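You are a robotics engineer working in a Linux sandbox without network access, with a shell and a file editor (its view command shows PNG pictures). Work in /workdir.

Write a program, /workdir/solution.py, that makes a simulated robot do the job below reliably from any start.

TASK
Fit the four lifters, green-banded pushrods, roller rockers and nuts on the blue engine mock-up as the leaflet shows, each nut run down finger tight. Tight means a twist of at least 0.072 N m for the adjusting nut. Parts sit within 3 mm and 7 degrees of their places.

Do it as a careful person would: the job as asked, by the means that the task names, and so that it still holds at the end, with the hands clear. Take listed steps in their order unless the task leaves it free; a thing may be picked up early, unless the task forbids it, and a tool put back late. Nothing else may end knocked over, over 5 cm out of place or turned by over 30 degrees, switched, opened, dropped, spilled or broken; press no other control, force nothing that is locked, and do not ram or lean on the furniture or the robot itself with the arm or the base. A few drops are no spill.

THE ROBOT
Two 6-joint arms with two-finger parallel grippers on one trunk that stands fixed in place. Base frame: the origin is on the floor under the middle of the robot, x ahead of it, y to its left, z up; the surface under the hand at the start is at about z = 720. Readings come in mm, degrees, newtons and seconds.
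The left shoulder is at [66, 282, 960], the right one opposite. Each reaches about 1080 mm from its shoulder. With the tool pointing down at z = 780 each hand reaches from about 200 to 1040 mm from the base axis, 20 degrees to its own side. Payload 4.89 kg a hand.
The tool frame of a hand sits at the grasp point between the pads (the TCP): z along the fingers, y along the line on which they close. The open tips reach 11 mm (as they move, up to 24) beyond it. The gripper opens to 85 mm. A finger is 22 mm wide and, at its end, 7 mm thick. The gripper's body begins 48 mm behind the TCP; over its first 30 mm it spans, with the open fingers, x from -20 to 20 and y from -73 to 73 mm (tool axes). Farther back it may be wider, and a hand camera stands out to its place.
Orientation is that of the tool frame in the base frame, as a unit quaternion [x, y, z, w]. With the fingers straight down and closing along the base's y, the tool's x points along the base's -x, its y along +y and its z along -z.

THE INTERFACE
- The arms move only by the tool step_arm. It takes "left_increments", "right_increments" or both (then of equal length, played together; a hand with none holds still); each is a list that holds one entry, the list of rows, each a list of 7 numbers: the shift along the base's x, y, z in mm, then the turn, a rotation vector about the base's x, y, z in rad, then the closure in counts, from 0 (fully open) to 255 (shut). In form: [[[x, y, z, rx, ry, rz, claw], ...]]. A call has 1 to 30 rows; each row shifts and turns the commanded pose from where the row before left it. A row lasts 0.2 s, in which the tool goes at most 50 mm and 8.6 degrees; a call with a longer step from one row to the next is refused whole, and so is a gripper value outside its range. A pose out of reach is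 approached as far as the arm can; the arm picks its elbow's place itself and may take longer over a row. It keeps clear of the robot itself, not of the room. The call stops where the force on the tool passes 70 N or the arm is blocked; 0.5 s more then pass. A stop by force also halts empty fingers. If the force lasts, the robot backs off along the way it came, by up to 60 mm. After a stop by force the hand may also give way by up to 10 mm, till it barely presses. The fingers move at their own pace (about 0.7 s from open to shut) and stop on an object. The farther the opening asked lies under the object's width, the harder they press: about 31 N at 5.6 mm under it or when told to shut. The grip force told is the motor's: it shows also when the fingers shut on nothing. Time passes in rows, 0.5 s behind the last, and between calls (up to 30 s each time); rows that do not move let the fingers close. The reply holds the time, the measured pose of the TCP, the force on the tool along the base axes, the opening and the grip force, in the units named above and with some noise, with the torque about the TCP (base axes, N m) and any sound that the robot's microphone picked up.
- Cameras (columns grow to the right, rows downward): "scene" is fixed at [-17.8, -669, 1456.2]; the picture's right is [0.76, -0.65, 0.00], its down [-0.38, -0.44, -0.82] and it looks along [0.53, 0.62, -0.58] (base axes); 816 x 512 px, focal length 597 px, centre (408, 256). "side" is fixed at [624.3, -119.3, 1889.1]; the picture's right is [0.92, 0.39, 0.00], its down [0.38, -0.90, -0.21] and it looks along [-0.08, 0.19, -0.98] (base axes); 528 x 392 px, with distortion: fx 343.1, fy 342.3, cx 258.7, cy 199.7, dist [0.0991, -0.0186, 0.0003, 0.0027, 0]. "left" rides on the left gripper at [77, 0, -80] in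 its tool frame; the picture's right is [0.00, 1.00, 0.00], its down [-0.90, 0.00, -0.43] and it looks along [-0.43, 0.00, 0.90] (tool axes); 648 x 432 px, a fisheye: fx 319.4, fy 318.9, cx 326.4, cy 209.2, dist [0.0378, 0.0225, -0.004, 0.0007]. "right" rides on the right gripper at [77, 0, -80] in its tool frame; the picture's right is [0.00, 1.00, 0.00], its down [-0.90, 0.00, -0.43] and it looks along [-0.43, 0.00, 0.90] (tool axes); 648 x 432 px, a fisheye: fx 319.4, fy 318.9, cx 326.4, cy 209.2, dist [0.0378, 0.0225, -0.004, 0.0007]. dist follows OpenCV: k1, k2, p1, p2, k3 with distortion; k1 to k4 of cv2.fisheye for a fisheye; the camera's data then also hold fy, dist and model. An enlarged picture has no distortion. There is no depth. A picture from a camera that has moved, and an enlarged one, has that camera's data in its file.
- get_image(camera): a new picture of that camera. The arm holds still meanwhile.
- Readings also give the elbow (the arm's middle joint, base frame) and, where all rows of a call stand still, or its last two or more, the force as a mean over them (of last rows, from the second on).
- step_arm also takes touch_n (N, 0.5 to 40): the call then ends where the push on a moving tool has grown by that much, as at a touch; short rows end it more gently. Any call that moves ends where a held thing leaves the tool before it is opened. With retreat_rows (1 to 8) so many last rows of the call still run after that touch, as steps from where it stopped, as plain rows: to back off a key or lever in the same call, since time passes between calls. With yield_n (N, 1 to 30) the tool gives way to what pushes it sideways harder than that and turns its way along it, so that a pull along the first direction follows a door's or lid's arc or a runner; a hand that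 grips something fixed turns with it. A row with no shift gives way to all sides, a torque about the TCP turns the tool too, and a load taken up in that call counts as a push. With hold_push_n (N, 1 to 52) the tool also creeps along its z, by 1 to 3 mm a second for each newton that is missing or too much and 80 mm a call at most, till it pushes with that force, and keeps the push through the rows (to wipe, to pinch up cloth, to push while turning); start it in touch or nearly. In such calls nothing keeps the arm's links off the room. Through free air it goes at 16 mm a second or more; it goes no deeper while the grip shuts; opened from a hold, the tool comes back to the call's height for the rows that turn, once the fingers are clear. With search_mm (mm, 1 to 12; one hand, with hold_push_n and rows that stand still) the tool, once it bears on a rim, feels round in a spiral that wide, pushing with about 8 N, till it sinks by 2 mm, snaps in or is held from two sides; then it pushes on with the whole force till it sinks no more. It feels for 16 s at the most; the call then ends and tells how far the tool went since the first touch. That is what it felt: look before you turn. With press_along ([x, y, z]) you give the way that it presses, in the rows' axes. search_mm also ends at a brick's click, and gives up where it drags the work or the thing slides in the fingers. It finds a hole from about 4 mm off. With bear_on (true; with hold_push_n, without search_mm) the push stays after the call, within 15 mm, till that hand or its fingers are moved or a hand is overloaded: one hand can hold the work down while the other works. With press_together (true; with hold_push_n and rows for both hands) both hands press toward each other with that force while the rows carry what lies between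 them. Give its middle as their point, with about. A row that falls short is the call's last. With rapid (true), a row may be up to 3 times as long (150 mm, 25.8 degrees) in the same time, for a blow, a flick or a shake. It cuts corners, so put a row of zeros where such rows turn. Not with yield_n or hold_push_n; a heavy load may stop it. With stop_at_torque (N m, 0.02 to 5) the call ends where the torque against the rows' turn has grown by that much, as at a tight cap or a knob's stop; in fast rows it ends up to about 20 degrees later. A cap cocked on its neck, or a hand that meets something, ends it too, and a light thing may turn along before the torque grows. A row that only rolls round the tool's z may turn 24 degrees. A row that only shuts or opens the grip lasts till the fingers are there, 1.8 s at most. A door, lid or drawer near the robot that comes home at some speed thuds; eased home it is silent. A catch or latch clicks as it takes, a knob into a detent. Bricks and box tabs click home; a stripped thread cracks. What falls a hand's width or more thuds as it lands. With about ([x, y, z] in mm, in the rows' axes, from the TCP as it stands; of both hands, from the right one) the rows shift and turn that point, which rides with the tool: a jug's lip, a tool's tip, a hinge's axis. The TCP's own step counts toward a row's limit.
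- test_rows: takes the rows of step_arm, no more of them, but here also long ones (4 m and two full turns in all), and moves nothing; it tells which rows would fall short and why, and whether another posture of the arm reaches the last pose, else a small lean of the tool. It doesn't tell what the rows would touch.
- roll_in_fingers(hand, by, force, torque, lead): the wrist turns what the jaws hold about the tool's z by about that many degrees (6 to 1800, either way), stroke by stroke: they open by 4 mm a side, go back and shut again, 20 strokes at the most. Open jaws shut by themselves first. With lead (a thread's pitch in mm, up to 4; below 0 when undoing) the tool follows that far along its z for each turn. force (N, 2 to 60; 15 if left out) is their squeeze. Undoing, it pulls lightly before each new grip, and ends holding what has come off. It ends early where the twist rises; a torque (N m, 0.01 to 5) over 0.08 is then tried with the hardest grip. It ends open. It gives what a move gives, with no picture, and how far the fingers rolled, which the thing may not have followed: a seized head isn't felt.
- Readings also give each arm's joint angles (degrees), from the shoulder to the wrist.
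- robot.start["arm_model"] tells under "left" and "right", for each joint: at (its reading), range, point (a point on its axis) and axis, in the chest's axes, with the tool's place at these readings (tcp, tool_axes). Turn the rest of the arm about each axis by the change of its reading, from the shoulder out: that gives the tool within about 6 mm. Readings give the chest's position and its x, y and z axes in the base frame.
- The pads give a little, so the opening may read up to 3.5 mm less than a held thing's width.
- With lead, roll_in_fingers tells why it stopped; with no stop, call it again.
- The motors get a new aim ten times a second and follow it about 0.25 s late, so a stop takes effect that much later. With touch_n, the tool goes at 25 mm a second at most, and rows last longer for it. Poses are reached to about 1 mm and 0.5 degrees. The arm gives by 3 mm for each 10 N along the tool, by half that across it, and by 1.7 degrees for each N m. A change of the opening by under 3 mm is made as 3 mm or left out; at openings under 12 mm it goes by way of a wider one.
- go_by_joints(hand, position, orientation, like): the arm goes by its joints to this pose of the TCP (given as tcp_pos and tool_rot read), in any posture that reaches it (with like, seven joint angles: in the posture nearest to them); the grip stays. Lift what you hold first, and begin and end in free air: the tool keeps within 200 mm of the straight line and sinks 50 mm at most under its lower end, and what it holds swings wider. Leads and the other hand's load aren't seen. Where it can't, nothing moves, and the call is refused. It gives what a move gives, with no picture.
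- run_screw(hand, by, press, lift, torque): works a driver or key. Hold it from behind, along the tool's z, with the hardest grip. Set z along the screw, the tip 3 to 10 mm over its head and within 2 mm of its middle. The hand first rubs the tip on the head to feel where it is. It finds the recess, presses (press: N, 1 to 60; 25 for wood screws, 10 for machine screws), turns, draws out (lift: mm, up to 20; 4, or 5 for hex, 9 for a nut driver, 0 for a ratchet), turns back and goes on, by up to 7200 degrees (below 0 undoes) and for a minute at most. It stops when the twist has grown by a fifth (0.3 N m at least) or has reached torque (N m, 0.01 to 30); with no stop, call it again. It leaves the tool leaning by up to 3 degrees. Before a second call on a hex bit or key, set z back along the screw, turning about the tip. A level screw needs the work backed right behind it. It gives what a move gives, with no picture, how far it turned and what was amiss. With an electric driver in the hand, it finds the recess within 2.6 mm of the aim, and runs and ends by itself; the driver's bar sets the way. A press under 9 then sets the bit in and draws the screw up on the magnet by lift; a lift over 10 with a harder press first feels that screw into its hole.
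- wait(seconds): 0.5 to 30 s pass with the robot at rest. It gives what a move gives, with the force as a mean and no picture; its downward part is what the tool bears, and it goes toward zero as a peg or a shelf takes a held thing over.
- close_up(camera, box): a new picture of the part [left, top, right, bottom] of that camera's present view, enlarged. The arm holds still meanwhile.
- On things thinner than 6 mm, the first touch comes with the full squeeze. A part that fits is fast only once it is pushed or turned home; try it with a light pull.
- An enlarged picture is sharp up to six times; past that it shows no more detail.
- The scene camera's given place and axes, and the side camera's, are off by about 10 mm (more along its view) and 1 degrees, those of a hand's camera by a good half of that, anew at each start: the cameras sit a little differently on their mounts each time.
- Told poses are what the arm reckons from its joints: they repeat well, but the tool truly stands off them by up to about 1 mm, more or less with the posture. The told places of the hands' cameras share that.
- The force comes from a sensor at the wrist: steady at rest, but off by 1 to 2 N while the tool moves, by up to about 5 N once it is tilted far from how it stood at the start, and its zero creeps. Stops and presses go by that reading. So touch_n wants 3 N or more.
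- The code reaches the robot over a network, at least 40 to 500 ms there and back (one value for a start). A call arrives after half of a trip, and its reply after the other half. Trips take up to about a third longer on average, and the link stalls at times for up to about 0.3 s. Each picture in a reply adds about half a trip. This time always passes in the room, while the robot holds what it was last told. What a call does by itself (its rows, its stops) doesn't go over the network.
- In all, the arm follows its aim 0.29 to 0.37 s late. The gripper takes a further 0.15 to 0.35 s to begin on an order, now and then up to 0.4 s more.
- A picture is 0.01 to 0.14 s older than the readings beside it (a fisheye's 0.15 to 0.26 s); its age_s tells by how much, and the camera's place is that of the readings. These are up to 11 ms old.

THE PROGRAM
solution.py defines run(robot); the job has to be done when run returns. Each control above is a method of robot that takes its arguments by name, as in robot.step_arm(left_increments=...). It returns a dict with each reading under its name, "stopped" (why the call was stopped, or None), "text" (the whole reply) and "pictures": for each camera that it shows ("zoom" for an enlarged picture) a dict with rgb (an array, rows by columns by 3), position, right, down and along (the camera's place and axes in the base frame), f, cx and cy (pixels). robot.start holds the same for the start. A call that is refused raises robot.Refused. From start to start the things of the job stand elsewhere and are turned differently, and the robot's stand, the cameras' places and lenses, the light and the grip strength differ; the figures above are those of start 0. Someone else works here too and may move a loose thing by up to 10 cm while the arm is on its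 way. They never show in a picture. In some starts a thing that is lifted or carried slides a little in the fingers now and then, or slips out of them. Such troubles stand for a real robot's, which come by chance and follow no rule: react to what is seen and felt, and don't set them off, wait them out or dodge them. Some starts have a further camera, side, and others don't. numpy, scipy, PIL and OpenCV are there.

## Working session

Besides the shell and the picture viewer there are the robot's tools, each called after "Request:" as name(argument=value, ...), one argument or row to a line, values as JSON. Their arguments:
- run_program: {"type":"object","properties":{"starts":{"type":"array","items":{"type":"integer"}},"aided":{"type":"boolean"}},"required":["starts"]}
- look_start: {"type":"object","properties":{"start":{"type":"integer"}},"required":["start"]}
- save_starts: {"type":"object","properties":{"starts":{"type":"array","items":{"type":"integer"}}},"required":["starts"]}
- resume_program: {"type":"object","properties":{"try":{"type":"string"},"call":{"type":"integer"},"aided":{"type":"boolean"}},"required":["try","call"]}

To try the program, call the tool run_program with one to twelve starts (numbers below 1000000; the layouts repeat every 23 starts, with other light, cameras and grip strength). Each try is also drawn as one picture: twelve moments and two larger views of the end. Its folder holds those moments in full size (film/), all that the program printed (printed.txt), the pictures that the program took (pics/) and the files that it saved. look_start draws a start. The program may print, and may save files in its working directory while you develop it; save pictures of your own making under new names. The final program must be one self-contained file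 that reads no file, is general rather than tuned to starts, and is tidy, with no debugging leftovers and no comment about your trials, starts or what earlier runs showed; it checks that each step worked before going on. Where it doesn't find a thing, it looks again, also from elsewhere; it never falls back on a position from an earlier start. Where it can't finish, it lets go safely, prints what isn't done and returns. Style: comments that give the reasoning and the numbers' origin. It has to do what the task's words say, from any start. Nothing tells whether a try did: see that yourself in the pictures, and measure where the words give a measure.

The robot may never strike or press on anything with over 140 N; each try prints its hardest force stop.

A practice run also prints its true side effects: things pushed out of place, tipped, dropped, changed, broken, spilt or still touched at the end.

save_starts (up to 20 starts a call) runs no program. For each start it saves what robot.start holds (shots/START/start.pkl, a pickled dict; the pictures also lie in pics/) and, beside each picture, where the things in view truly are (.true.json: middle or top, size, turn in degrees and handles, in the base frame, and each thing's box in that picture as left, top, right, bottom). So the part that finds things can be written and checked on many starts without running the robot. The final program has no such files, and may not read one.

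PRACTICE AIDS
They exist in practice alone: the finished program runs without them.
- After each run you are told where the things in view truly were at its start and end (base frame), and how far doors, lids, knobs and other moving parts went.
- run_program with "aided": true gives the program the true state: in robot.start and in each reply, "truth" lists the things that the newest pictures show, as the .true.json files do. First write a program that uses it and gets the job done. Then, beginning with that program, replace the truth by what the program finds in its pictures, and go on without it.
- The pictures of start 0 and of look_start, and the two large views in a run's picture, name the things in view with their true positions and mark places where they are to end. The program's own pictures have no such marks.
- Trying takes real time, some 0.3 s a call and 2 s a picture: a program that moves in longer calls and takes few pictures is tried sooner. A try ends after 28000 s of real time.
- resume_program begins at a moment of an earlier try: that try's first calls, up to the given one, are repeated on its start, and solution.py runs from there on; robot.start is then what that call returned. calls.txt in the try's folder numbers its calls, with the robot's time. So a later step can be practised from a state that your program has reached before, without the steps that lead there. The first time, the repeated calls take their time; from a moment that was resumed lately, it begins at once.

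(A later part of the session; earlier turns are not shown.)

```bash
cd /workdir && cat src/m_job.py
```

```text
# ------------------------------------------------------------------------------------- the job

# The directions from which a camera may look at something.
DIRECTIONS = np.vstack([Z] + [unit(ring(np.tan(np.radians(lean)), 1, 12)) for lean in (12, 24, 36, 48, 62)])
# Camera places in the engine's frame for the left hand (mirrored for the right), each with a roll.
# Those for calibrating differ widely in roll and tilt: that tells the camera's seat from the
# engine's place. Those for the survey list the middles of the patches of bench that they picture.
ENGINE_EYES = [((-210, 0, 440), 0), ((-90, 160, 490), -60), ((30, 30, 540), -90), ((-40, 0, 540), 0),
               ((-90, -160, 490), 60), ((130, 60, 520), 90)]
BESIDE, BEYOND = [(-70, 270), (130, 270)], [(-50, 470), (130, 470)]
SURVEY_EYES = [((-170, 80, 450), 0, [(-120, 0), (-100, 220)]), ((-90, 270, 420), 0, BESIDE),
               ((30, 440, 400), -60, BESIDE + BEYOND), ((170, 290, 420), 60, BESIDE + BEYOND),
               ((170, 90, 490), 90, [(180, 0), (180, 220)])]


def count_through(items, test):
    """How many items there are up to and including the last one that passes the test."""
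    return max((k + 1 for k, item in enumerate(items) if test(item)), default=0)


class Job:
    """Looks, plans and acts, one part at a time."""

    def __init__(self, robot):
        self.robot, self.scene = robot, None
        self.arms = [Arm(robot, side) for side in ("left", "right")]
        self.holding = None  # the move under way, from the grip until the release
        self.held = None  # meanwhile, the part's frame in the tool's
        self.is_stale = True  # whether the bench has to be surveyed (again)
        self.setbacks = []  # (arm, place) of each part that an arm did not get on with
        self.failed = []  # the tool poses of the grips and releases that went wrong

    def other(self, arm):
        return self.arms[arm is self.arms[0]]

    # ----- getting about

    def planner(self, arm, load=(), but=()):
        other = self.other(arm)
        room = Room(self.scene.solids(but) + arm_solids(other.side, other.angles))
        return Planner(arm.side, room, round(arm.gap), load)

    def go(self, arm, goal, load=(), but=(), midway=None):
        """Takes the hand to a pose, by feel where it is tight. `midway` is called shortly before."""
        planner = self.planner(arm, load, but)
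        out, back = planner.way_out(arm.aim) or [arm.aim], planner.way_out(goal)
        way = back and planner.clearance(goal) > -5 and planner.route(out[-1], back[-1])
        if not way:
            raise Trouble(f"there is no free way for the {arm.side} arm")
        poses = planner.paced(way)
        narrow = count_through(poses, lambda tool: planner.clearance(tool) < 7)
        arm.creep(out[1:] + poses[:narrow], 12)
        # Midway is where the hand last dips below the top of the engine's head, 235 mm up.
        high = max(narrow, count_through(poses, lambda tool: not midway or tool[2, 3] > BENCH_Z + 235))
        arm.travel(poses[narrow:high])
        if midway:
            midway()
        arm.travel(poses[high:])
        # Rows are relative, so the reckoned aim can drift from the robot's. Here, at rest in free
        # air, the reading is within 1 mm of the true aim; going only part way averages that out.
        arm.aim = between(arm.aim, arm.tool, 0.6)
        arm.creep(back[-2::-1], 6)

    def park(self, arm):
        if norm((arm.rest - arm.tool)[:3, 3]) > 10:
            self.go(arm, arm.rest)

    # ----- looking

    def aim_camera(self, arm, point, eyes, roll=None):
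        """Takes the camera to the best place in reach among (cost, eye) pairs; tells if it did."""
        options = []
        for (cost, eye), degrees in itertools.product(eyes, range(-180, 180, 30)):
            # The point is put 8 degrees above the picture's middle, away from the fingers.
            camera = aimed(eye, point - eye, (self.scene.engine @ turn(Z, degrees))[:3, 1]) @ turn(X, -8)
            tool = camera @ inverse(HAND_CAMERA @ arm.mount)
            angles = posture(arm.side, tool, 3)
            if angles is not None:
                effort = 0.2 * norm(angles - arm.angles) if roll is None else 0.5 * abs(degrees - roll)
                options.append((cost + effort, tool))
        if options and not self.holding:
            self.park(self.other(arm))
        planner = self.planner(arm)
        opened = Planner(arm.side, planner.room, 85)
        tools = (tool for _, tool in sorted(options, key=lambda option: option[0]) if opened.clearance(tool, 26) > 25)
        for tool in itertools.islice(tools, 3):
            with contextlib.suppress(Trouble):
                self.go(arm, tool)
                arm.set_gap(85)
                return True
        return False

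    def look_from(self, arm, eye, roll, points, width):
        """Pictures of points from about a place, all in the engine's frame; none if out of reach."""
        eye, points = carry(self.scene.engine, eye), carry(self.scene.engine, points)
        wanted, far = unit(unit(eye - points).mean(0)), norm(eye - points).mean()
        middle = eye - far * wanted
        eyes = [(3 * angle(way, wanted), middle + far * way) for way in (wanted, *DIRECTIONS)
                if angle(way, wanted) < 30]
        return [arm.picture(point, width) for point in points] if self.aim_camera(arm, middle, eyes, roll) else []

    def look_closely(self, arm, things, width, count, along=0 * Z):
        """Pictures of things from well apart, from where little hides them, and maybe along an axis."""
        middle = np.mean([thing.middle for thing in things], 0)
        marks = np.vstack([carry(thing.frame, thing.kind.shape.points[::3]) for thing in things])
        screens, views = self.scene.screens(things), []
        if self.holding:
            screens += placed(self.holding.arm.tool, hand_solids(self.holding.arm.gap))
        covered = np.array([hidden(middle + 400 * way, marks, screens).mean() for way in DIRECTIONS])
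        for _ in range(count):
            apart = [min([angle(way, view.eye - middle) for view in views] + [45]) for way in DIRECTIONS]
            eyes = [(250 * (share - abs(way @ along)) - 2.5 * degrees + abs(angle(way, Z) - 26) + far / 5,
                     middle + far * way)
                    for way, share, degrees in zip(DIRECTIONS, covered, apart) for far in (220, 290, 370, 460)
                    if degrees > 10 and share < covered.min() + 0.5]
            if self.aim_camera(arm, middle, eyes):
                views.append(arm.picture(middle, width))
        return views

    def find_engine(self):
        """Finds the engine roughly by its colour; then each hand measures it and its own camera."""
        cameras = self.robot.start["pictures"]
        frame, area = find_blue_engine([View(picture) for picture in cameras.values()])
        if area < 15000:  # square mm; the block shows about three times that
            for arm in self.arms:
                arm.travel(arm.line(shift(z=max(0, arm.rest[2, 3] - arm.aim[2, 3])) @ arm.aim, 12))
                arm.travel(arm.line(arm.rest, 12))
            frame, area = find_blue_engine([View(arm.call("get_image", camera=name)["pictures"][name])
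                                            for name in cameras])
        if area < 8000:
            raise Trouble("the blue engine is not to be seen")
        self.scene = Scene(frame)
        for arm in sorted(self.arms, key=lambda arm: norm((arm.rest - frame)[:3, 3])):
            sign = 1 if arm.side == "left" else -1
            views = [view for (x, y, z), roll in ENGINE_EYES
                     for view in self.look_from(arm, (x, sign * y, z), sign * roll, [(5, 0, 210)], 300)]
            sightings = [(view, engine_in(view, self.scene.engine)) for view in views]
            sightings = [pair for pair in sightings if pair[1] is not None]
            if len(sightings) >= 3:
                arm.mount, arm.engine = calibrate(sightings)
                self.scene.engine = between(self.able_arms()[0].engine, self.able_arms()[-1].engine, 0.5)
        if not self.able_arms():
            raise Trouble("neither hand's camera could measure the engine")

    def able_arms(self):
        return [arm for arm in self.arms if arm.engine is not None]

    def nearest_arm(self):
        return min(self.able_arms(), key=lambda arm: norm((arm.rest - self.scene.engine)[:3, 3]))

    def inspect(self, arm, kind, stations):
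        """Looks at some stations, and sees at all four whether the topmost part sits in its place.

        Whatever is not as expected gets a look of its own before it is believed. Gives the pictures.
        """
        scene = self.scene
        views = self.look_closely(arm, [scene.at(kind, y) for y in stations], 280, 3)
        things = [scene.at(kind, y) for y in STATIONS]
        things += [scene.at(under, y) for under in STEPS[:STEPS.index(kind)][-1:] for y in scene.open_stations(kind)]
        for thing in things:
            depth = scene.depth_in_seat(thing, views, arm.engine)
            if (depth is None) == (thing in scene.things) or thing.is_tight and depth < kind.run - 2.5:
                closer = self.look_closely(arm, [thing], thing.kind.field, 4)
                if len(closer) > 1:
                    scene.revise(thing, scene.depth_in_seat(thing, closer, arm.engine))
                    self.is_stale |= thing not in scene.things
        return views

    def survey(self, kind):
        """Pictures the engine and the bench round it; while something is missing, also from elsewhere."""
        views = self.inspect(self.nearest_arm(), kind, STATIONS)
        for jitter in (0, 45):
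            for sign, (eye, roll, patches) in itertools.product((1, -1), SURVEY_EYES):
                eye = np.multiply(eye, (1, sign, 1)) + RANDOM.normal(0, jitter, 3) * (1, 1, 0)
                for arm in self.able_arms()[::sign]:
                    pictures = self.look_from(arm, eye, sign * roll, [(x, sign * y, 0) for x, y in patches], 330)
                    views += pictures
                    if pictures:
                        break
            self.scene.take_stock(views)
            if self.scene.is_complete():
                break
        self.is_stale = False

    def glance(self, arm, point, width=450):
        """A picture that bears out that nothing round a point has been moved since it was found."""
        view = arm.picture(point, width)
        moved = self.scene.moved_thing(view)
        if moved:
            raise Trouble(f"a {moved.kind.name} is no longer where it was seen")
        return view

    # ----- deciding

    def grip_planner(self, arm, thing):
        return GripPlanner(self.scene, arm, self.other(arm), thing, self.failed)

    def easiest(self, things):
        """The arm and the part that promise least trouble."""
        def effort(pair):
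            arm, thing = pair
            planner = self.grip_planner(arm, thing)
            move, far = planner.direct(thing.frame), norm(thing.middle - arm.rest[:3, 3])
            setbacks = sum(used is arm and norm(place - thing.middle) < 20 for used, place in self.setbacks)
            cost = move.cost if move else far / 100 + (20 if planner.proper_takes(thing.frame) else 30)
            return cost + 12 * setbacks

        return min(itertools.product(self.able_arms(), things), key=effort)

    def choose(self, arm, thing, is_due=True):
        """The best move: to the engine, else to a spot from which it can go there, else into the open."""
        planner, stopgaps = self.grip_planner(arm, thing), []
        move = is_due and planner.direct(thing.frame)
        if move:
            return move
        onward = [planner] + [self.grip_planner(other, thing) for other in self.able_arms() if other is not arm]
        for move in itertools.islice(planner.relays(thing.frame), 40):
            if any(next_planner.direct(move.put.frames[0]) for next_planner in onward):
                return move
            stopgaps.append(move)
        return cheapest(stopgaps)

    def examine(self, arm, thing, looks=3):
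        """Measures a part from close by, and sees that its neighbours are still in their places."""
        views = self.look_closely(arm, [thing], thing.kind.field, looks)
        if len(views) < 2:
            raise Trouble(f"the {arm.side} camera can't get near the {thing.kind.name}")
        if not self.scene.measure(thing, views):
            self.scene.mirages.append(thing)
            raise Trouble(f"no {thing.kind.name} is where one was seen")
        self.glance(arm, thing.middle)

    def plan(self, arm, thing):
        """Measures a part and finds a move that helps with it; or None.

        Each setback with a part that no proper grip reaches lets a tighter pinch pass. Once both
        arms have had their turn, the part that fences it in is laid aside instead.
        """
        tries = sum(norm(place - thing.middle) < 20 for _, place in self.setbacks)
        self.setbacks.append((arm, thing.middle))  # it counts if the part is found here again
        self.examine(arm, thing, 5 if tries else 3)
        move, fence = self.choose(arm, thing), self.scene.neighbour(thing)
        if not move and fence and tries > 1:
            self.examine(arm, fence)
            move = self.choose(arm, fence, is_due=False)
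        return move or self.grip_planner(arm, thing).rescue(3.5 + tries ** 2)

    # ----- handling a part

    def take(self, move):
        """Grips the part and lifts it clear; gives its frame in the tool's."""
        arm, thing, berth, name = move.arm, move.thing, move.take, move.thing.kind.name
        grasp, *_, lifted = [frame @ move.grip.tool for frame in berth.frames]
        arm.set_gap(berth.gap)
        self.go(arm, shift(*berth.away) @ grasp, midway=lambda: self.glance(arm, thing.middle))
        # A last look shows if it is still there, and takes out the arm's error in this posture.
        view = self.glance(arm, carry(grasp, 18 * Z), 170)
        error, score = thing.kind.shape.offset(view, thing.frame, self.scene.screens([thing]))
        if score > 0.5 and norm(error) > 3:  # more than the arm and the camera can be off together
            raise Trouble(f"the {name} has shifted")
        error *= score > 0.5
        # The height is corrected only a little: the tips end just above the bench or a thin part.
        goal = shift(*error[:2], np.clip(error[2], -0.5, 0.5 if move.grip.width < 20 else 3)) @ grasp
        goal = goal @ shift(z=thing.kind.extra_bite)
        # A touch within the last 6 mm is what the part lies on, and only wants easing off.
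        if arm.feel(shift(*berth.away / 8) @ goal):
            raise Trouble(f"the fingers met something on the way to the {name}")
        if arm.feel(goal):
            arm.slide(shift(*berth.away / 80) @ arm.aim)
        else:
            arm.trim(goal)
        arm.set_gap(0)
        gap = arm.gap
        if gap < 5 or abs(gap - move.grip.width + 1) > move.grip.slack:  # the pads give a little
            arm.set_gap(berth.gap)
            raise Trouble(f"the fingers shut to {gap:.1f} mm, which is not on the {name}")
        self.holding, self.held = move, inverse(arm.tool) @ shift(*error) @ berth.frames[0]
        arm.creep(arm.line(lifted @ inverse(grasp) @ arm.aim, 4), 15)
        return self.held

    def check_hold(self, move):
        if move.arm.gap < 5:  # the thinnest part, a rod, is 8 mm across
            raise Trouble(f"the {move.thing.kind.name} has slipped out of the fingers")

    def in_hand(self, move, held, is_doubted):
        """The part's frame in the tool's: it may have slid or swivelled between the pads.

        The hand's own camera shows if it has, but judges depth too poorly to tell how. For that
        the other hand comes and looks.
        """
        arm, thing, nominal = move.arm, move.thing, inverse(move.grip.tool)
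        kind, other = thing.kind, self.other(arm)

        def squared(frame):  # the pads centre the part and set it square to them
            axis = int(abs(nominal[1, 2]) < 0.5) + 1
            was, now = (np.degrees(np.arctan2(f[0, axis], f[2, axis])) for f in (nominal, frame))
            return pose((frame[0, 3], nominal[1, 3], frame[2, 3]), (turn(Y, now - was) @ nominal)[:3, :3])

        thing.frame = arm.tool @ squared(held)
        views = [arm.picture(carry(arm.tool, 15 * Z + held[:3, 3] / 2), kind.field)]
        error, score = max((kind.shape.offset(views[0], thing.frame @ about, ()) for about in kind.turns[:4]),
                           key=lambda pair: pair[1])
        if score > 0.4 and norm(error) < 1.5 and not is_doubted:
            return squared(inverse(arm.tool) @ shift(*error) @ thing.frame)
        for view in self.look_closely(other, [thing], kind.field, 2 * (other in self.able_arms()), arm.tool[:3, 1]):
            view.frame = arm.engine @ inverse(other.engine) @ view.frame  # as the holding arm reckons
            view.fingers += placed(arm.tool, hand_solids(arm.gap))
            views.append(view)
        self.park(other)
        pads = shift(z=fingertip(move.grip.width) - 6)
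        guesses = [arm.tool @ pads @ shift(x, 0, z) @ turn(Y, swivel) @ inverse(pads) @ squared(held) @ about
                   for x, z, swivel in lattice(range(-18, 19, 6), range(-18, 31, 6), [0, -4, 4, -10, 10, -22, 22])
                   for about in kind.turns[:3:2]]
        frame, score = kind.shape.fit(views, guesses, self.scene.screens([thing]), 4, (1, 1, 1, 0.01, 1, 0.01),
                                      arm.tool[:3, :3])
        return squared(inverse(arm.tool) @ frame if score > 0.3 and len(views) > 1 else held)

    def bring(self, move, held):
        """Carries the part to where its way in begins."""
        load = placed(held, move.thing.kind.solids)
        self.go(move.arm, move.put.frames[-1] @ move.grip.tool, load, [move.thing])
        self.check_hold(move)

    def leave(self, move):
        """Lets go and draws the hand back."""
        move.arm.set_gap(max(move.put.gap, move.arm.gap + 5))
        self.holding = None
        move.arm.creep(move.arm.line(shift(*move.put.away) @ move.arm.aim, 4), 12)

    def set_down(self, move, held):
        """Lowers the part onto its spot till it touches, and lets go."""
        self.bring(move, held)
        tool = move.put.frames[0] @ inverse(held)
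        if move.arm.feel(shift(z=-4) @ tool):
            move.arm.slide(shift(z=0.5) @ move.arm.aim)
        move.thing.frame = move.arm.tool @ held
        self.leave(move)

    def insert(self, move, held):
        """Lowers the part into its place by feel, and lets go only once it is down."""
        arm, thing, kind = move.arm, move.thing, move.thing.kind
        self.bring(move, held)
        for attempt in range(3):
            held = self.held = self.in_hand(move, held, attempt > 0)
            release, down, *_, above = [frame @ inverse(held) for frame in move.put.frames]
            if min(map(self.planner(arm, but=[thing]).clearance, (release, down, above))) < -2:
                raise Trouble(f"the {kind.name} has slid too far in the fingers")
            arm.creep(arm.line(above, 3), 8)
            arm.trim(shift(z=kind.entry) @ down)
            arm.feel(shift(z=-2 - (arm.tool - down)[2, 3]) @ arm.aim)
            self.check_hold(move)
            # What has caught on a rim is pressed lightly, then felt in. A rod would only swivel.
            for options in [] if kind is GREEN_ROD else [{}, {"search_mm": 5}]:
                if (arm.tool - down)[2, 3] > 4:
                    arm.press_down(**options)
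                    self.check_hold(move)
            if (arm.tool - down)[2, 3] < max(4, kind.entry / 4):
                if kind is GREEN_ROD:  # it went in upright, and is now leant into its guide fork
                    arm.travel(arm.line(shift(z=0.5) @ release @ inverse(down) @ arm.aim, 4))
                thing.station = move.station
                self.scene.revise(thing, 0)
                self.leave(move)
                return
            arm.slide(shift(z=(above - arm.aim)[2, 3]) @ arm.aim)
        raise Trouble(f"the {kind.name} did not go down into its place")

    def tighten(self, arm, nut):
        """Runs a nut down from straight above until the twist rises, and tries that twist again."""
        top = arm.engine @ shift(y=nut.station) @ NUT.seat
        # The tips end 2 mm up the hexagon, and so stay 4 mm above the rocker at the end.
        tools = [top @ turn(Z, yaw) @ DOWN @ shift(z=-9 - fingertip(17)) for yaw in range(0, 360, 30)]
        tools = [tool for tool in tools  # the wrist needs room for its strokes
                 if all(posture(arm.side, tool @ turn(Z, degrees)) is not None for degrees in (-70, 0, 70))]
        if not tools:
            raise Trouble("the nut is out of reach from above")
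        tool = shift(z=nut.frame[2, 3] - top[2, 3]) @ min(tools, key=lambda tool: abs(posture(arm.side, tool)[5]))
        self.park(self.other(arm))
        self.go(arm, shift(z=35) @ tool)
        arm.set_gap(27)
        arm.trim(shift(z=16) @ tool)
        if arm.feel(shift(z=-16) @ arm.aim):
            raise Trouble("the fingers met something beside the nut")
        for _ in range(6):
            # 0.12 N m is well over the 0.072 asked for, yet no more than fingers give. The lead
            # is that of a rocker stud's thread, 24 turns to the inch.
            degrees, is_stopped = arm.roll(by=1200, force=15, torque=0.12, lead=1.06)
            if is_stopped and degrees < 60:
                nut.is_tight = True
                break
        nut.frame = self.scene.engine @ shift(y=nut.station, z=-NUT.run) @ NUT.seat
        arm.slide(shift(z=40) @ arm.aim)
        if not nut.is_tight:
            raise Trouble("the nut did not come tight")

    # ----- the steps of the leaflet

    def fit(self, arm, thing):
        """Fits a part, if need be by way of a better place to take it from."""
        for _ in range(4):
            move = self.plan(arm, thing)
            if not move:
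                return
            self.failed += [berth.frames[0] @ move.grip.tool for berth in (move.take, move.put)]
            held = self.take(move)
            (self.set_down if move.station is None else self.insert)(move, held)
            del self.failed[-2:]  # it went well
            if move.station is not None:
                self.setbacks.clear()
                self.inspect(arm, thing.kind, [move.station])
                return
            arm, _ = self.easiest([thing])

    def advance(self, kind):
        """Does the next thing that a step needs."""
        if self.is_stale:
            self.survey(kind)
            return
        slack = [nut for nut in self.scene.fitted(NUT) if not nut.is_tight]
        if slack:
            self.tighten(self.nearest_arm(), slack[0])
            self.inspect(self.nearest_arm(), NUT, [slack[0].station])
        elif self.scene.loose(kind):
            self.fit(*self.easiest(self.scene.loose(kind)))
        else:
            self.scene.mirages.clear()  # one of them may have been real after all
            raise Trouble(f"no more {kind.name}s are to be seen")

    def recover(self):
        """Puts back what a hand still holds. After that, nothing is taken to be where it was."""
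        move, self.is_stale = self.holding, True
        if move and move.arm.gap > 5:
            with contextlib.suppress(Trouble):
                self.set_down(move._replace(put=move.take), self.held)
        if self.holding:
            self.scene.revise(move.thing, None)
            self.holding = None
            if move.arm.gap > 5:  # it can't go back, so it is lowered onto whatever is below
                move.arm.feel(shift(z=BENCH_Z - move.arm.aim[2, 3]) @ move.arm.aim)
            move.arm.set_gap(move.arm.gap + 6)

    def assemble(self):
        """Works through the leaflet's steps, till twenty rounds in a row have brought nothing."""
        self.find_engine()
        best, idle = 0, 0
        while any(map(self.scene.lacking, STEPS)):
            try:
                self.advance(next(filter(self.scene.lacking, STEPS)))
            except Trouble as trouble:
                print(f"Trying again, as {trouble}.")
                with contextlib.suppress(Trouble):
                    self.recover()
            best, idle = (self.scene.progress(), 0) if self.scene.progress() > best else (best, idle + 1)
            self.is_stale |= idle % 6 == 5  # what seems to be in the way may not be there at all
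            if idle == 20:
                raise Trouble("it makes no more headway")


def run(robot):
    """Does the job, says how it went, and takes the hands clear."""
    job = Job(robot)
    try:
        job.assemble()
        print("All sixteen parts are fitted, and the nuts are tight.")
    except Trouble as trouble:
        counts = [job.scene.lacking(kind) if job.scene else len(STATIONS) for kind in STEPS]
        print(f"Giving up, as {trouble}. Not done: "
              + ", ".join(f"{count} {kind.name}(s)" for count, kind in zip(counts, STEPS) if count))
    if job.scene:
        for arm in job.arms * 2:  # twice, in case one arm barred the other's way
            with contextlib.suppress(Trouble):
                job.park(arm)
```

```bash
cd /workdir && cat tmp/w14.py; echo ------; cat tmp/w15.py; echo ------; cat src/j_things.py
```

```text
__name__='x';exec(open('tmp/u11.py').read())
for arg in sys.argv[1:]:
    n=int(arg[1:]);K={'l':LIFTER,'r':ROCKER,'n':NUT}[arg[0]]
    j=tjob(n);sc=j.scene;o='';j.examine=lambda *a:0;idle=0
    for k in STEPS[:STEPS.index(K)]:
        for x,y in zip(sc.loose(k),STATIONS): x.station=y;sc.revise(x,k.run)
    while sc.loose(K):
        a,t=j.easiest(sc.loose(K));idle+=1
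        if idle==1: o+=f'{carry(inverse(sc.engine),t.middle).round().astype(int).tolist()[:2]}'.replace(' ','')
        if idle>5: o+='X ';sc.things.remove(t);idle=0;continue
        for k in range(4):
            m=j.plan(a,t)
            if not m: o+="-";break
            if m.station is not None: o+='D ';t.station=m.station;sc.revise(t,0);idle=0;j.setbacks.clear();break
            F=m.put.frames[0]
            o+=(f'P{m.take.cost:.1f}' if m.grip.slack>9 else 'R')+f'{a.side[0]}{tuple(carry(inverse(sc.engine),F[:3,3]).round().astype(int).tolist()[:2])}'.replace(' ','')
            if m.thing is not t: o+='!'
            elif K is ROCKER and m.grip.slack<9 and abs(F[2,1])<.5 and F[2,2]>-.3:
                pitch=np.degrees(np.arctan2(-F[2,0],F[2,2]));low=carry(F,skin(K).points)[:,2].min()
                F=F@turn(Y,(45 if pitch>0 else -33)-pitch);F[2,3]+=low-carry(F,skin(K).points)[:,2].min()
            m.thing.frame=F;a,_=j.easiest([t])
    print(arg,o,flush=True)
------
s=open('tmp/w14.py').read().replace("            m.thing.frame=F;","            print(o[-22:],'grip',m.grip.width,six(m.grip.tool).round(),'from z',(inverse(sc.engine)@m.thing.frame)[2,:3].round(2),'put',m.put.frames[0][2,:3].round(2),'rest',F[2,:3].round(2),round(F[2,3]-m.put.frames[0][2,3]),bool(j.grip_planner(a,t).direct(m.put.frames[0])),flush=True);m.thing.frame=F;").replace('idle>5','idle>2')
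exec(s)
------


# ------------------------------------------------------------------------------ the loose things

# What a search goes by: pictures, what hides things in them, a patch in the engine's frame with the
# heights at which something may lie there, and how many times the usual number of places to try.
Search = namedtuple("Search", "views screens engine xs ys floors breadth", defaults=[1])
# A tool pose in a part's frame, the width there, a mark for its drawbacks, whether it can fit the
# part, and how far the opening may read off that width (the pads give by up to 3.5 mm).
Grip = namedtuple("Grip", "tool width cost final slack", defaults=[3.5])


def scanned(search, edges, yaws, count):
    return scan(search.views, search.engine, search.xs, search.ys, edges, yaws, search.screens,
                count * search.breadth)


class Board:
    """A wooden board that stands loose beside the engine, somewhere within a span of y."""

    def __init__(self, name, ys, ends, width, top, marks, fittings=()):
        self.name, self.ys, self.middle = name, ys, top * Z
        self.solids = [box(ends, (-width / 2, width / 2), (-30, top)), *fittings]
        edges = np.vstack([rectangle(ends, (-width / 2, width / 2), top, 12), *marks])
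        self.shape, self.figure = Shape(edges), edges[edges[:, 2] == top]

    def locate(self, views, engine, screens):
        frames = scan(views, engine, (-240, 300), self.ys, self.figure, np.arange(-45, 46, 1.5), screens, 6)
        return self.shape.fit(views, frames, screens, free=(1, 1, 0, 0, 0, 1))


# In the boards' own frames: the stand's six holes, and the pegs as (x, y, radius, top).
ROD_HOLES = lattice([35, 100], [-48, 0, 48], [0])
PEGS = ([(-95, y, 4, 20) for y in (-54, -18, 18, 54)]
        + [(x, y, radius, top) for x in (-5, 85) for y in (-35, 35) for radius, top in ((4.3, 36), (7.7, 26))])
STAND = Board("pushrod stand", (110, 470), (-130, 125), 140, 30,
              [rim(12, 30, 12, at=at) for at in lattice([-100, -45], [-28, 28])])
PEG_BOARD = Board("peg board", (-470, -110), (-130, 130), 150, 10,
                  [rim(radius, top, 8, at=(x, y)) for x, y, radius, top in PEGS],
                  [post(x, y, radius, (10, top)) for x, y, radius, top in PEGS])
PUMP_TRAY = Board("pump tray", (-640, -330), (-130, 130), 150, 18,
                  [rim(8, 20, 8, at=(107, y)) for y in (-55, -18, 18, 55)],
                  [box((-107, -93), (-52, 52), (18, 47)), *[post(-35, y, 21, (18, 59)) for y in (-37, 37)],
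                   box((30, 50), (-50, 50), (18, 32)), box((97, 116), (-64, 64), (18, 31))])


def round_grip(width, height, tilt, overlap, deepest):
    """A tool pose on a round part, tilted from its axis; a positive tilt has the camera on top.

    The pads, 22 mm wide, reach beyond the axis by the overlap, so that they bear on the part
    around the given height and still clear what it lies on.
    """
    sin, cos = np.sin(np.radians(tilt)) + 1e-9, np.cos(np.radians(tilt)) + 1e-9
    inset = min(11, overlap / abs(2 * cos))
    depth = min(deepest, (overlap - inset * abs(cos)) / abs(sin))
    aside = (inset - 11) * np.sign(sin * cos)
    return shift(z=height) @ turn(Y, tilt) @ DOWN @ shift(aside, 0, depth - fingertip(width))


def lying(search, half, z, count):
    """Guesses for a round part on its side: either way round, level or propped up at one end."""
    outline = rectangle((-half[0], half[0]), (-half[1], half[1]), z, 4)
    for frame in scanned(search, outline, np.arange(0, 180, 6), count):
        yield [frame @ shift(z=z + lift) @ turn(Y, end + slope) for end in (90, -90)
               for slope, lift in ((0, 0), (15, 3), (-15, 3), (30, 6), (-30, 6))]


class Part:
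    """A kind of part to be fitted; the defaults are those of the round ones.

    `seat` is its frame when fitted at y = 0 of the engine. `way` lists its frames there from where
    it is let go out to free air, and at `entry` mm above the second of these it can first touch.
    `rests` are the ways to set it down, and `turns` the turns that leave it unchanged. `guesses`
    yields a group of rough frames for each place where the pictures suggest such a part.
    """

    middle = np.zeros(3)
    turns = [turn(Z, degrees) for degrees in range(0, 360, 15)]
    is_steady = True  # whether it may be lifted off at a slant
    field = 150  # how wide a close picture of it is
    run = 0  # how far it is screwed down from its seat
    extra_bite = 0  # how much farther the fingers go than its grips say

    def fit(self, views, frames, screens):
        """The best frame; the other way round is tried too, as the two ends look much alike."""
        frame, _ = self.shape.fit(views, frames, screens)
        others = [frame @ turn(X, end) @ turn(Z, roll) @ shift(z=along)
                  for end in (0, 180) for roll in (0, 30) for along in (-1.5, 1.5)]
        return self.shape.fit(views, [frame, *others], screens, reach=2.5)

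    def is_tinted(self, views, frame, screens):
        """Whether the colours allow it: steel is neither golden nor banded."""
        axis = carry(frame, lattice([0], [0], np.arange(-16, 17, 4)))
        return all(tint(colour, views, axis, screens).mean() < 0.4 for colour in (golden, green, red))


class Lifter(Part):
    """Its z axis points out of the cup."""

    name, solids = "lifter", [post(0, 0, 11, (-25, 25))]
    shape = Shape(rim(8.9, 25, 24), rim(10.8, 25, 24, Z, True), rim(10.8, -25, 16, -Z, True),
                  flanks(11, (2, 24), 6), flanks(11, (-24, -9), 4),
                  rim(10.9, -8.3, 14, 0 * Z, True), rim(10.9, 1.4, 10, 0 * Z, True))
    seat = shift(BORE_X, 0, 71)
    way, entry = [shift(BORE_X, 0, z) for z in (75, 75, 95, 116)], 29
    rests = [shift(z=25), shift(z=11) @ turn(Y, 90)]
    # The head overhangs the bores, so the hand has to lean away from it by 30 degrees or more.
    grips = [Grip(round_grip(22, height, tilt, overlap, 5 if abs(tilt) < 50 else 8), 22,
                  abs(abs(tilt) - 40) / 40 + 8 / overlap, height > 0 and 30 <= abs(tilt) <= 90)
             for tilt in (0, 15, -15, 30, -30, 38, -38, *range(45, 316, 15)) for height in (17, 0, -15)
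             for overlap in (20, 9, 6.5) for tilt in [(tilt + 180) % 360 - 180]]

    def guesses(self, search):
        for floor in search.floors:
            end = np.vstack([rim(radius, floor + 50, 16) for radius in (8.9, 10.8)])
            for frame in scanned(search, end, [0], 6):
                yield [frame @ shift(z=floor + 50) @ turn(axis, lean) @ shift(z=-25)
                       for axis, lean in ((X, 0), (X, 15), (X, -15), (Y, 15), (Y, -15))]
            yield from lying(search, (25, 11.3), floor + 11, 6)


class Rod(Part):
    """A pushrod, alike at both ends. Its foot's ball rests 1 mm under the rim of the lifter's cup."""

    is_steady, field = False, 230
    extra_bite = 1.5  # right down to the bench, where one lies: its middle is only 4 mm up
    seat, *way = [shift(BORE_X, 0, 95 + lift) @ turn(Y, lean) @ shift(z=80.5)
                  for lift, lean in ((0, 11), (0, 9.5), (0, 0), (22, 0))]
    entry, rests = 8, [shift(z=4) @ turn(Y, 90)]
    # A rod that lies flat is gripped with the whole edge of the pads, or it would swivel.
    grips = [Grip(round_grip(8, 74, tilt, 22, 10), 8, abs(tilt) / 15, True) for tilt in range(-45, 46, 15)]
    grips += [Grip(round_grip(8, height, side * tilt, 2.6, 10), 8, 5 + (90 - tilt) / 10 - height / 30, True)
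              for height in (60, 25, 0) for side in (1, -1) for tilt in (90, 80, 70, 55)]

    def __init__(self, name, length, colour):
        self.name, self.half, self.colour = name, length / 2, colour
        self.turns = Part.turns + [way @ turn(X, 180) for way in Part.turns]
        self.solids = [post(0, 0, 4, (-self.half, self.half))]
        self.shape = Shape(flanks(4, (7 - self.half, self.half - 7), 22),
                           *[rim(4, end * 36, 8, 0 * Z, True) for end in (1, -1)],
                           *[dome(4, end * (self.half - 4)) for end in (1, -1)])

    def fit(self, views, frames, screens):
        frame, _ = self.shape.fit(views, frames, screens)
        return self.shape.fit(views, [frame @ shift(z=along) for along in range(-30, 31, 3)], screens, 2.5)

    def is_tinted(self, views, frame, screens):
        band = carry(frame, lattice([0], [0], np.arange(-28, 29, 4)))
        return np.percentile(tint(self.colour, views, band, screens), 70) > 0.5

    def in_stand(self, hole):
        """Guesses for a rod in a hole of the stand: it stands 4 mm up, and leans by 2 degrees."""
        return [hole @ shift(z=18) @ pose(axes=spin(lean)) @ shift(z=self.half - 14) for lean in ring(0.03, 0, 6)]

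    def guesses(self, search):
        """Wherever two pictures show a band: each puts it on a plane, and the planes cross in it."""
        bands = []
        for view in search.views:
            mask = self.colour(cv2.GaussianBlur(np.float32(view.rgb), (0, 0), 1.5))
            _, labels, stats, _ = cv2.connectedComponentsWithStats(np.uint8(mask))
            for label in np.flatnonzero(stats[1:, cv2.CC_STAT_AREA] > 150) + 1:
                sights = view.sights(np.argwhere(labels == label)[:, ::-1]) @ view.frame[:3, :3].T
                bands.append((view.eye, unit(sights.mean(0)), np.linalg.eigh(sights.T @ sights)[1][:, 0]))
        for (eye, sight, plane), (eye2, sight2, plane2) in itertools.combinations(bands, 2):
            if angle(sight, sight2) > 8 and norm(np.cross(plane, plane2)) > 0.12:
                far, far2 = np.linalg.lstsq(np.column_stack([sight, -sight2]), eye2 - eye, rcond=None)[0]
                middle = eye + far * sight
                if far > 100 and norm(eye2 + far2 * sight2 - middle) < 12 and -15 < middle[2] - BENCH_Z < 300:
                    along = unit(np.cross(plane, plane2))
                    middle = np.linalg.solve([plane, plane2, along], [plane @ eye, plane2 @ eye2, along @ middle])
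                    yield [aimed(middle, along, plane)]


class Rocker(Part):
    """Its frame lies in the pivot, with z along the stud's hole and x toward the roller."""

    name, middle, turns = "rocker", np.array([2.3, 0, 7.3]), [np.eye(4)]
    solids = [Solid(turn(X, 90), (15.7, 15.7, 12), True),
              Solid(shift(31, 0, 19.3) @ turn(X, 90), (7.2, 7.2, 9.3), True),
              box((10, 30), (-10, 10), (11, 29)), box((-34, -12), (-9, 9), (1, 9)),
              box((-26, 24), (-12, 12), (8, 23)).moved(turn(Y, -21))]
    shape = Shape(prism([(-34, 8.5, 6.7), (-33.8, 8.5, 2.8), (-20.6, 10.4, -2.5), (-14.4, 12.3, -7),
                         (-9.6, 12.4, -12.8), (-3, 12.4, -15.8), (3, 12.4, -15.8), (9.6, 12.4, -12.8),
                         (14.4, 12.4, -7), (15.9, 12.4, 0), (16.5, 11.6, 7.3), (21, 9.4, 11),
                         (31, 9.4, 12), (36, 9.4, 14), (38.3, 9.4, 19.6), (35.4, 9.4, 25.6), (27, 9.4, 29),
                         (20.3, 9.6, 30.1), (14.3, 12, 29.6), (-8.7, 12.2, 21.7), (-28, 9.8, 12.4)]),
                  *[creases(ring(9, 12.8 * side, 10)[:, [0, 2, 1]], ring(1, 0, 10)[:, [1, 2, 0]] * (1, 1, -1),
                            side * Y, 0 * Y) for side in (1, -1)], channels=gilding)
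    seat = shift(z=253.6)
    way, entry = [shift(z=z) for z in (253.6, 253.6, 280, 304)], 39
    # Set on its boss a little nose down, it rolls on until the roller bears too.
    rests = [shift(z=15.7 + abs(roll) / 5) @ turn(X, roll) @ turn(Y, 18) for roll in (0, 12, -12)]
    rests += [shift(z=13) @ turn(X, roll) for roll in (90, -90)]
    # One that lies on its back can't be turned that far at once. It is stood on its tail or its
    # roller, leaning so that it tips onto the boss.
    rests += [shift(z=z) @ turn(Y, pitch) for pitch, z in ((-33, 16.5), (-55, 26.5), (85, 36.5))]
    # It is fitted by the pivot's caps. One on its side is taken by its ends, or by back and boss.
    grips = [Grip(turn(Y, tilt) @ turn(Z, way) @ DOWN @ shift(z=depth - fingertip(26)), 26,
                  abs(tilt + 30) / 30 + (way == 0) + 3 / depth, abs(tilt) <= 105)
             for tilt in range(-180, 180, 15) for way in (180, 0) for depth in (6, 2)]
    grips += [Grip(shift(*at) @ turn(Y, slope) @ turn(X, tilt) @ turn(Z, way) @ DOWN @ shift(z=5 - fingertip(width)),
                   width, 3, False)
              for at, slope, width in (((2, 0, 12.8), -12.7, 73.7), ((-1.4, 0, 3.5), 69, 39))
              for tilt in range(-180, 180, 10) for way in (90, -90)]
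    # How it may lie round its middle: on the boss, nose or tail down; on either side; on its back.
    ways = [turn(Z, yaw) @ way @ shift(-2.3, 0, -7.3) for yaw in range(0, 360, 20) for way in
            (turn(Y, 45), turn(Y, 20), turn(Y, -25), turn(X, 80), turn(X, -80), turn(Y, 200))]

    def fit(self, views, frames, screens):
        """Fits once, and then tries every way to lie round the middle so found.

        A mirrored pose can match half of the outline. So while the fit is middling, the ways are
        tried again, scattered by about 5 mm and 15 degrees, as for one that is propped on something.
        """
        frame, score = self.shape.fit(views, frames, screens, reach=9)
        for scatter in (0, 1, 1, 1, 1):
            others = [pose(carry(frame, self.middle) + RANDOM.normal(0, 5 * scatter, 3),
                           spin(RANDOM.normal(0, 0.25 * scatter, 3))) @ way for way in self.ways]
            fitted = self.shape.fit(views, [shift(z=z) @ frame for z in (-8, -4, 0, 4, 8)] + others, screens, reach=5)
            frame, score = max((frame, score), fitted, key=lambda pair: pair[1])
            if not 0.15 < score < 0.6:
                break
        return frame, score

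    def is_tinted(self, views, frame, screens):
        return tint(golden, views, carry(frame, lattice([-25, -10, 10, 25], [-7, 7], [12])), screens).mean() > 0.25

    def guesses(self, search):
        """Wherever all pictures show gold a little above a floor."""
        xs, ys = np.arange(*search.xs, 4), np.arange(*search.ys, 4)
        grid = carry(search.engine, lattice(xs, ys, np.add(search.floors, 18)))
        gold = tint(golden, search.views, grid, search.screens).reshape(len(xs), len(ys), -1)
        gold = ndimage.gaussian_filter(gold ** 2, (3.3, 3.3, 0), mode="constant")
        peaks = (gold == ndimage.maximum_filter(gold, (7, 7, 3))) & (gold > 0.08)
        for place in grid[peaks.ravel()]:
            yield [pose(place) @ way for way in self.ways]


class Nut(Part):
    """Its z axis points out of the hexagon's end. It drops 9 mm over the stud, then turns 7 mm."""

    name, solids = "nut", [post(0, 0, 7.6, (-21, 7)), post(0, 0, 8.5, (7, 21))]
    shape = Shape(flanks(7.65, (-20, 6), 8), rim(7.4, -21, 14, -Z, True), rim(5.9, -21, 8, -Z),
                  rim(5, 20.8, 10, Z, True), hexagon(15.8, (7, 19)), rim(8, 6.9, 10, 0 * Z, True))
    seat, run = shift(z=286), 7
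    way, entry = [shift(z=z) for z in (286, 286, 300, 316)], 13
    rests = [shift(z=8.5) @ turn(Y, 90)]
    grips = [Grip(round_grip(18, height, side * tilt, overlap, 6), 18,
                  abs(tilt - 50) / 40 + (side < 0) + 12 / overlap, height > 0 and tilt <= 90)
             for tilt in (0, 20, 35, 45, 55, 65, 78, 90, 110, 130, 150) for side in (1, -1)
             for height in (14, -8) for overlap in (20, 6.5, 5, 3.5)]

    def guesses(self, search):
        for floor in search.floors:
            yield from lying(search, (20.5, 8.3), floor + 8, 8)
            end = np.vstack([rim(radius, floor + 41, 12) for radius in (5, 8.3)])
            for frame in scanned(search, end, [0], 2):
                yield [frame @ shift(z=floor + 21) @ turn(Z, yaw) for yaw in (0, 20, 40)]


LIFTER, ROCKER, NUT = Lifter(), Rocker(), Nut()
GREEN_ROD, RED_ROD = Rod("pushrod", 169, green), Rod("red-banded pushrod", 179, red)
STEPS = (LIFTER, GREEN_ROD, ROCKER, NUT)
```

```bash
cd /workdir && diff -r tmp/src_034 src; cat dev/mk.sh; ls runs | tail -12
```

```text
diff -r tmp/src_034/c_body.py src/c_body.py
53c53,57
<     """The arm as capsules: (one end, other end, radius)."""
---
>     """The arm as capsules: (one end, other end, radius).
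> 
>     The forearm's housing reaches 69 mm past the wrist's axis. It gets 8 mm more, as it sinks on by
>     that much while a part is pressed home.
>     """
58c62
<              (elbow, (0, 7, 0), (0, 7, FOREARM), 59),
---
>              (elbow, (0, 7, 0), (0, 7, FOREARM + 18), 59),
diff -r tmp/src_034/e_arm.py src/e_arm.py
256a257,265
>     def play(self, poses, **options):
>         """One call, with a row for each pose. Gives what the reply warns of."""
>         rows = [[*(b - a)[:3, 3].tolist(), *swing(a, b).tolist(), self.closure]
>                 for a, b in zip([self.aim, *poses], poses)]
>         self.reply = self.call("step_arm", **{f"{self.side}_increments": [rows]}, **options)
>         warnings = [key for key in self.reply if "out of reach" in key or "leant on" in key]
>         self.aim = self.tool if self.reply["stopped"] or warnings or "hold_push_n" in options else poses[-1]
>         return warnings
> 
258c267
<         """Plays a row for each pose. Gives why the robot stopped early, or None."""
---
>         """Goes through the poses. Gives why the robot stopped early, or None."""
260,270c269,277
<             batch = poses[first:first + 30]
<             rows = [[*(b - a)[:3, 3].tolist(), *swing(a, b).tolist(), self.closure]
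<                     for a, b in zip([self.aim, *batch], batch)]
<             self.reply = self.call("step_arm", **{f"{self.side}_increments": [rows]}, **options)
<             self.aim, stopped = batch[-1], self.reply["stopped"]
<             warnings = [key for key in self.reply if "out of reach" in key or "leant on" in key]
<             if stopped or warnings or "hold_push_n" in options:
<                 self.aim = self.tool
<                 if warnings:
<                     raise Trouble(warnings[0])
<                 return stopped
---
>             way = [self.aim, *poses[first:first + 30]]
>             warnings = self.play(way[1:], **options)
>             if warnings:  # three rows back the way it came, so that no link goes on bearing on anything
>                 reached = np.argmin([norm((tool - self.aim)[:3, 3]) + turned(tool, self.aim) for tool in way])
>                 self.play(self.line(way[max(0, reached - 3)], 7)[:30])
>                 print(f"The robot warns: {warnings[0]}.")
>                 raise Trouble(f"the {self.side} arm had to back off")
>             if self.reply["stopped"]:
>                 return self.reply["stopped"]
diff -r tmp/src_034/j_things.py src/j_things.py
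34,35c34,35
< PEGS = ([(-95, y, 4, 19) for y in (-54, -18, 18, 54)]
<         + [(x, y, radius, top) for x in (-5, 85) for y in (-35, 35) for radius, top in ((5, 32), (8, 20))])
---
> PEGS = ([(-95, y, 4, 20) for y in (-54, -18, 18, 54)]
>         + [(x, y, radius, top) for x in (-5, 85) for y in (-35, 35) for radius, top in ((4.3, 36), (7.7, 26))])
diff -r tmp/src_034/l_plan.py src/l_plan.py
128,130c128,130
<         # Within 100 mm of the bench's edge, a part that slipped might end on the floor. Over
<         # 700 mm from the shoulder, the hand can't lean all ways.
<         edge = np.maximum(-70 - carry(inverse(self.scene.engine), points)[:, 0], 0)
---
>         # Within 200 mm of the bench's edge, a part that slipped might roll off it. Over 700 mm
>         # from the shoulder, the hand can't lean all ways.
>         edge = np.maximum(30 - carry(inverse(self.scene.engine), points)[:, 0], 0)
133c133
<         for point in points[np.argsort(edge / 60 + far / 400 - roominess)]:
---
>         for point in points[np.argsort((edge / 130) ** 2 + far / 400 - roominess)]:
#!/bin/bash
cd /workdir; (cat src/*.py dev/hook.py; echo "_MAX=${1:-6}") > solution.py; python -c "exec(open('solution.py').read())" && python -m pyflakes solution.py 2>/dev/null | head
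035_start461
035_start463
035_start464
035_start467
035_start469
035_start479
035_start480
036_start463
037_start463
038_start463
039_start463
040_start463
```

```bash
cd /workdir && cat tmp/u11.py; (OMP_NUM_THREADS=1 timeout 560 python -W ignore tmp/w15.py r7 > tmp/w15_r7.txt 2>&1 &) ; OMP_NUM_THREADS=1 timeout 560 python -W ignore tmp/w15.py r8 > tmp/w15_r8.txt 2>&1; sleep 5; cat tmp/w15_r7.txt tmp/w15_r8.txt
```

```text
exec(open('dev/dv.py').read())
A=load('tmp/truths.pkl')
def truthframe(t):
    K=KN[t['name']]
    if K is ROCKER:
        R=turn(Z,t['yaw']+180)@(turn(Y,t['tilt']) if abs(t['tilt']-85)>20 else turn(X,t['tilt']))
        return pose(t['centre'])@R@shift(*-K.middle)
    return pose(t['centre'])@turn(Z,t['yaw'])@turn(Y,t['tilt'])
def tjob(n):
    E,T=A[n];have=os.path.exists(f'tmp/stock{n}.pkl');E0,T0=load(f'tmp/stock{n if have else 0}.pkl')
    M=np.eye(4) if have else E@inverse(E0);E=M@E0;E[2,3]=720
    r=Run.__new__(Run);r.start=load('shots/0/start.pkl');j=Job(r);sc=j.scene=Scene(E);old=[Thing(KINDS[k],M@f,s) for k,f,s in T0]
    for a in j.arms:a.engine=E
    keep=[t for t in old if isinstance(t.kind,Board) or t.kind is RED_ROD]
    for t in keep:
        if isinstance(t.kind,Board): t.frame[2,3]=720
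    if not have:
        g=[t for t in T if 'green' in t['name']];P=np.array([t['centre'] for t in g]);F=turn(Z,g[0]['yaw']+90)
        F[:3,3]=P.mean(0)-carry(F,[(35,48,0),(35,-48,0),(100,48,0),(100,0,0)]).mean(0)-[2.5,0,0];F[2,3]=720
        keep=[t for t in keep if t.kind in(PEG_BOARD,PUMP_TRAY)]+[Thing(STAND,F)]+[Thing(RED_ROD,F@shift(x,y,93)) for x,y in((35,0),(100,-48))]
    for t in T:
        c=[h for h in old if have and h.kind is KN[t['name']] and norm(h.middle-t['centre'])<12]
        keep.append(Thing(c[0].kind,shift(*(t['centre']-c[0].middle))@c[0].frame) if c else Thing(KN[t['name']],truthframe(t)))
    sc.things=keep;return j
if __name__=='__main__':
  for n in map(int,sys.argv[1:]):
    j=tjob(n);sc=j.scene;o=''
    for K in STEPS:
        j.examine=lambda *a:0;idle=0
        while sc.loose(K):
            a,t=j.easiest(sc.loose(K));p=carry(inverse(sc.engine),t.middle).round().astype(int).tolist();idle+=1
            if idle>6: o+=f'X{p}'.replace(' ','');sc.things.remove(t);idle=0;continue
            for k in range(4):
                m=j.plan(a,t)
                if not m: o+="-";break
                if m.station is not None: o+='D ' if m.cost<18 else 'd ';t.station=m.station;sc.revise(t,0);idle=0;j.setbacks.clear();break
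                o+=f'P{p}{m.take.cost:.1f}'.replace(' ','') if m.grip.slack>9 else 'R'
                if m.thing is not t: o+='!'
                m.thing.frame=m.put.frames[0];a,_=j.easiest([t]);p=''
        o+='| '
    print(n,o,flush=True)
5,-160]P0.1r(100,-370) grip 48 [ -3. -16.  11. -51.  90.  90.] from z [ 0.07 -0.98  0.2 ] put [ 0.07 -0.98  0.2 ] rest [ 0.07 -0.98  0.2 ] 0 False
(100,-370)Rr(180,-290) grip 39 [ -1. -18.   4. -21. 116. 116.] from z [ 0.07 -0.98  0.2 ] put [ 0. -1.  0.] rest [ 0. -1.  0.] 0 False
(180,-290)Rr(100,-370) grip 39 [ -1. -18.   4. -21. 116. 116.] from z [ 0. -1.  0.] put [ 0. -1.  0.] rest [ 0. -1.  0.] 0 False
(100,-370)Rr(100,-370) grip 39 [ -1. -18.   4. -21. 116. 116.] from z [ 0. -1.  0.] put [ 0. -1.  0.] rest [ 0. -1.  0.] 0 False
0,-370)P0.2r(190,-360) grip 28 [-13.   1.  13. 143.   1.  98.] from z [-0.71  0.01  0.7 ] put [-0.71  0.01  0.7 ] rest [-0.71  0.01  0.7 ] 0 True
[102,-377]Rr(100,-370) grip 39 [ -1. -18.   4. -21. 116. 116.] from z [ 0. -1.  0.] put [ 0. -1.  0.] rest [ 0. -1.  0.] 0 False
(100,-370)Rr(100,-370) grip 39 [ -1. -18.   4. -21. 116. 116.] from z [ 0. -1.  0.] put [ 0. -1.  0.] rest [ 0. -1.  0.] 0 False
-107,-418]Rr(140,-380) grip 73.7 [  1.  -8.  19. -99.  89.  33.] from z [-0.02 -1.    0.02] put [-0.31  0.    0.95] rest [-0.71  0.    0.71] 0 True
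[-48,-379]Rr(160,-260) grip 39 [ -1.  18.   4.  89. -16.  16.] from z [0. 1. 0.] put [0. 1. 0.] rest [0. 1. 0.] 0 False
(160,-260)Rr(160,-260) grip 39 [ -1.  18.   4.  89. -16.  16.] from z [0. 1. 0.] put [0. 1. 0.] rest [0. 1. 0.] 0 False
(160,-260)Rr(160,-260) grip 39 [ -1.  18.   4.  89. -16.  16.] from z [0. 1. 0.] put [0. 1. 0.] rest [0. 1. 0.] 0 False
160,-260)-Rr(140,-380) grip 73.7 [   1.   -8.   19.  -95. -106.  -58.] from z [-0.1  -0.97  0.23] put [-0.31  0.    0.95] rest [-0.71  0.    0.71] 0 True
[162,-253]Rr(160,-260) grip 39 [ -1.  18.   4.  89. -16.  16.] from z [0. 1. 0.] put [0. 1. 0.] rest [0. 1. 0.] 0 False
(160,-260)Rr(160,-260) grip 39 [ -1.  18.   4.  89. -16.  16.] from z [0. 1. 0.] put [0. 1. 0.] rest [0. 1. 0.] 0 False
,-260)-P0.2r(140,-380) grip 66 [ -7.   2.  20. -86. 118. -55.] from z [-0.69 -0.    0.72] put [-0.69 -0.    0.72] rest [-0.69 -0.    0.72] 0 True
 [162,-253]Rr(70,-390) grip 39 [ -1.  18.   4.  89. -16.  16.] from z [0. 1. 0.] put [0. 1. 0.] rest [0. 1. 0.] 0 False
Rr(70,-390)Rr(70,-390) grip 39 [ -1.  18.   4.  89. -16.  16.] from z [0. 1. 0.] put [0. 1. 0.] rest [0. 1. 0.] 0 False
Rr(70,-390)Rr(70,-390) grip 39 [ -1.  18.   4.  89. -16.  16.] from z [0. 1. 0.] put [0. 1. 0.] rest [0. 1. 0.] 0 False
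r(70,-390)-Rr(70,-390) grip 39 [ -1.  18.   4.  89. -16.  16.] from z [0. 1. 0.] put [0. 1. 0.] rest [0. 1. 0.] 0 False
r8 [-107,-418]Rr(140,-380)D [-48,-379]Rr(160,-260)Rr(160,-260)Rr(160,-260)-Rr(140,-380)D [162,-253]Rr(160,-260)Rr(160,-260)-P0.2r(140,-380)D [162,-253]Rr(70,-390)Rr(70,-390)Rr(70,-390)-Rr(70,-390)-X 
```

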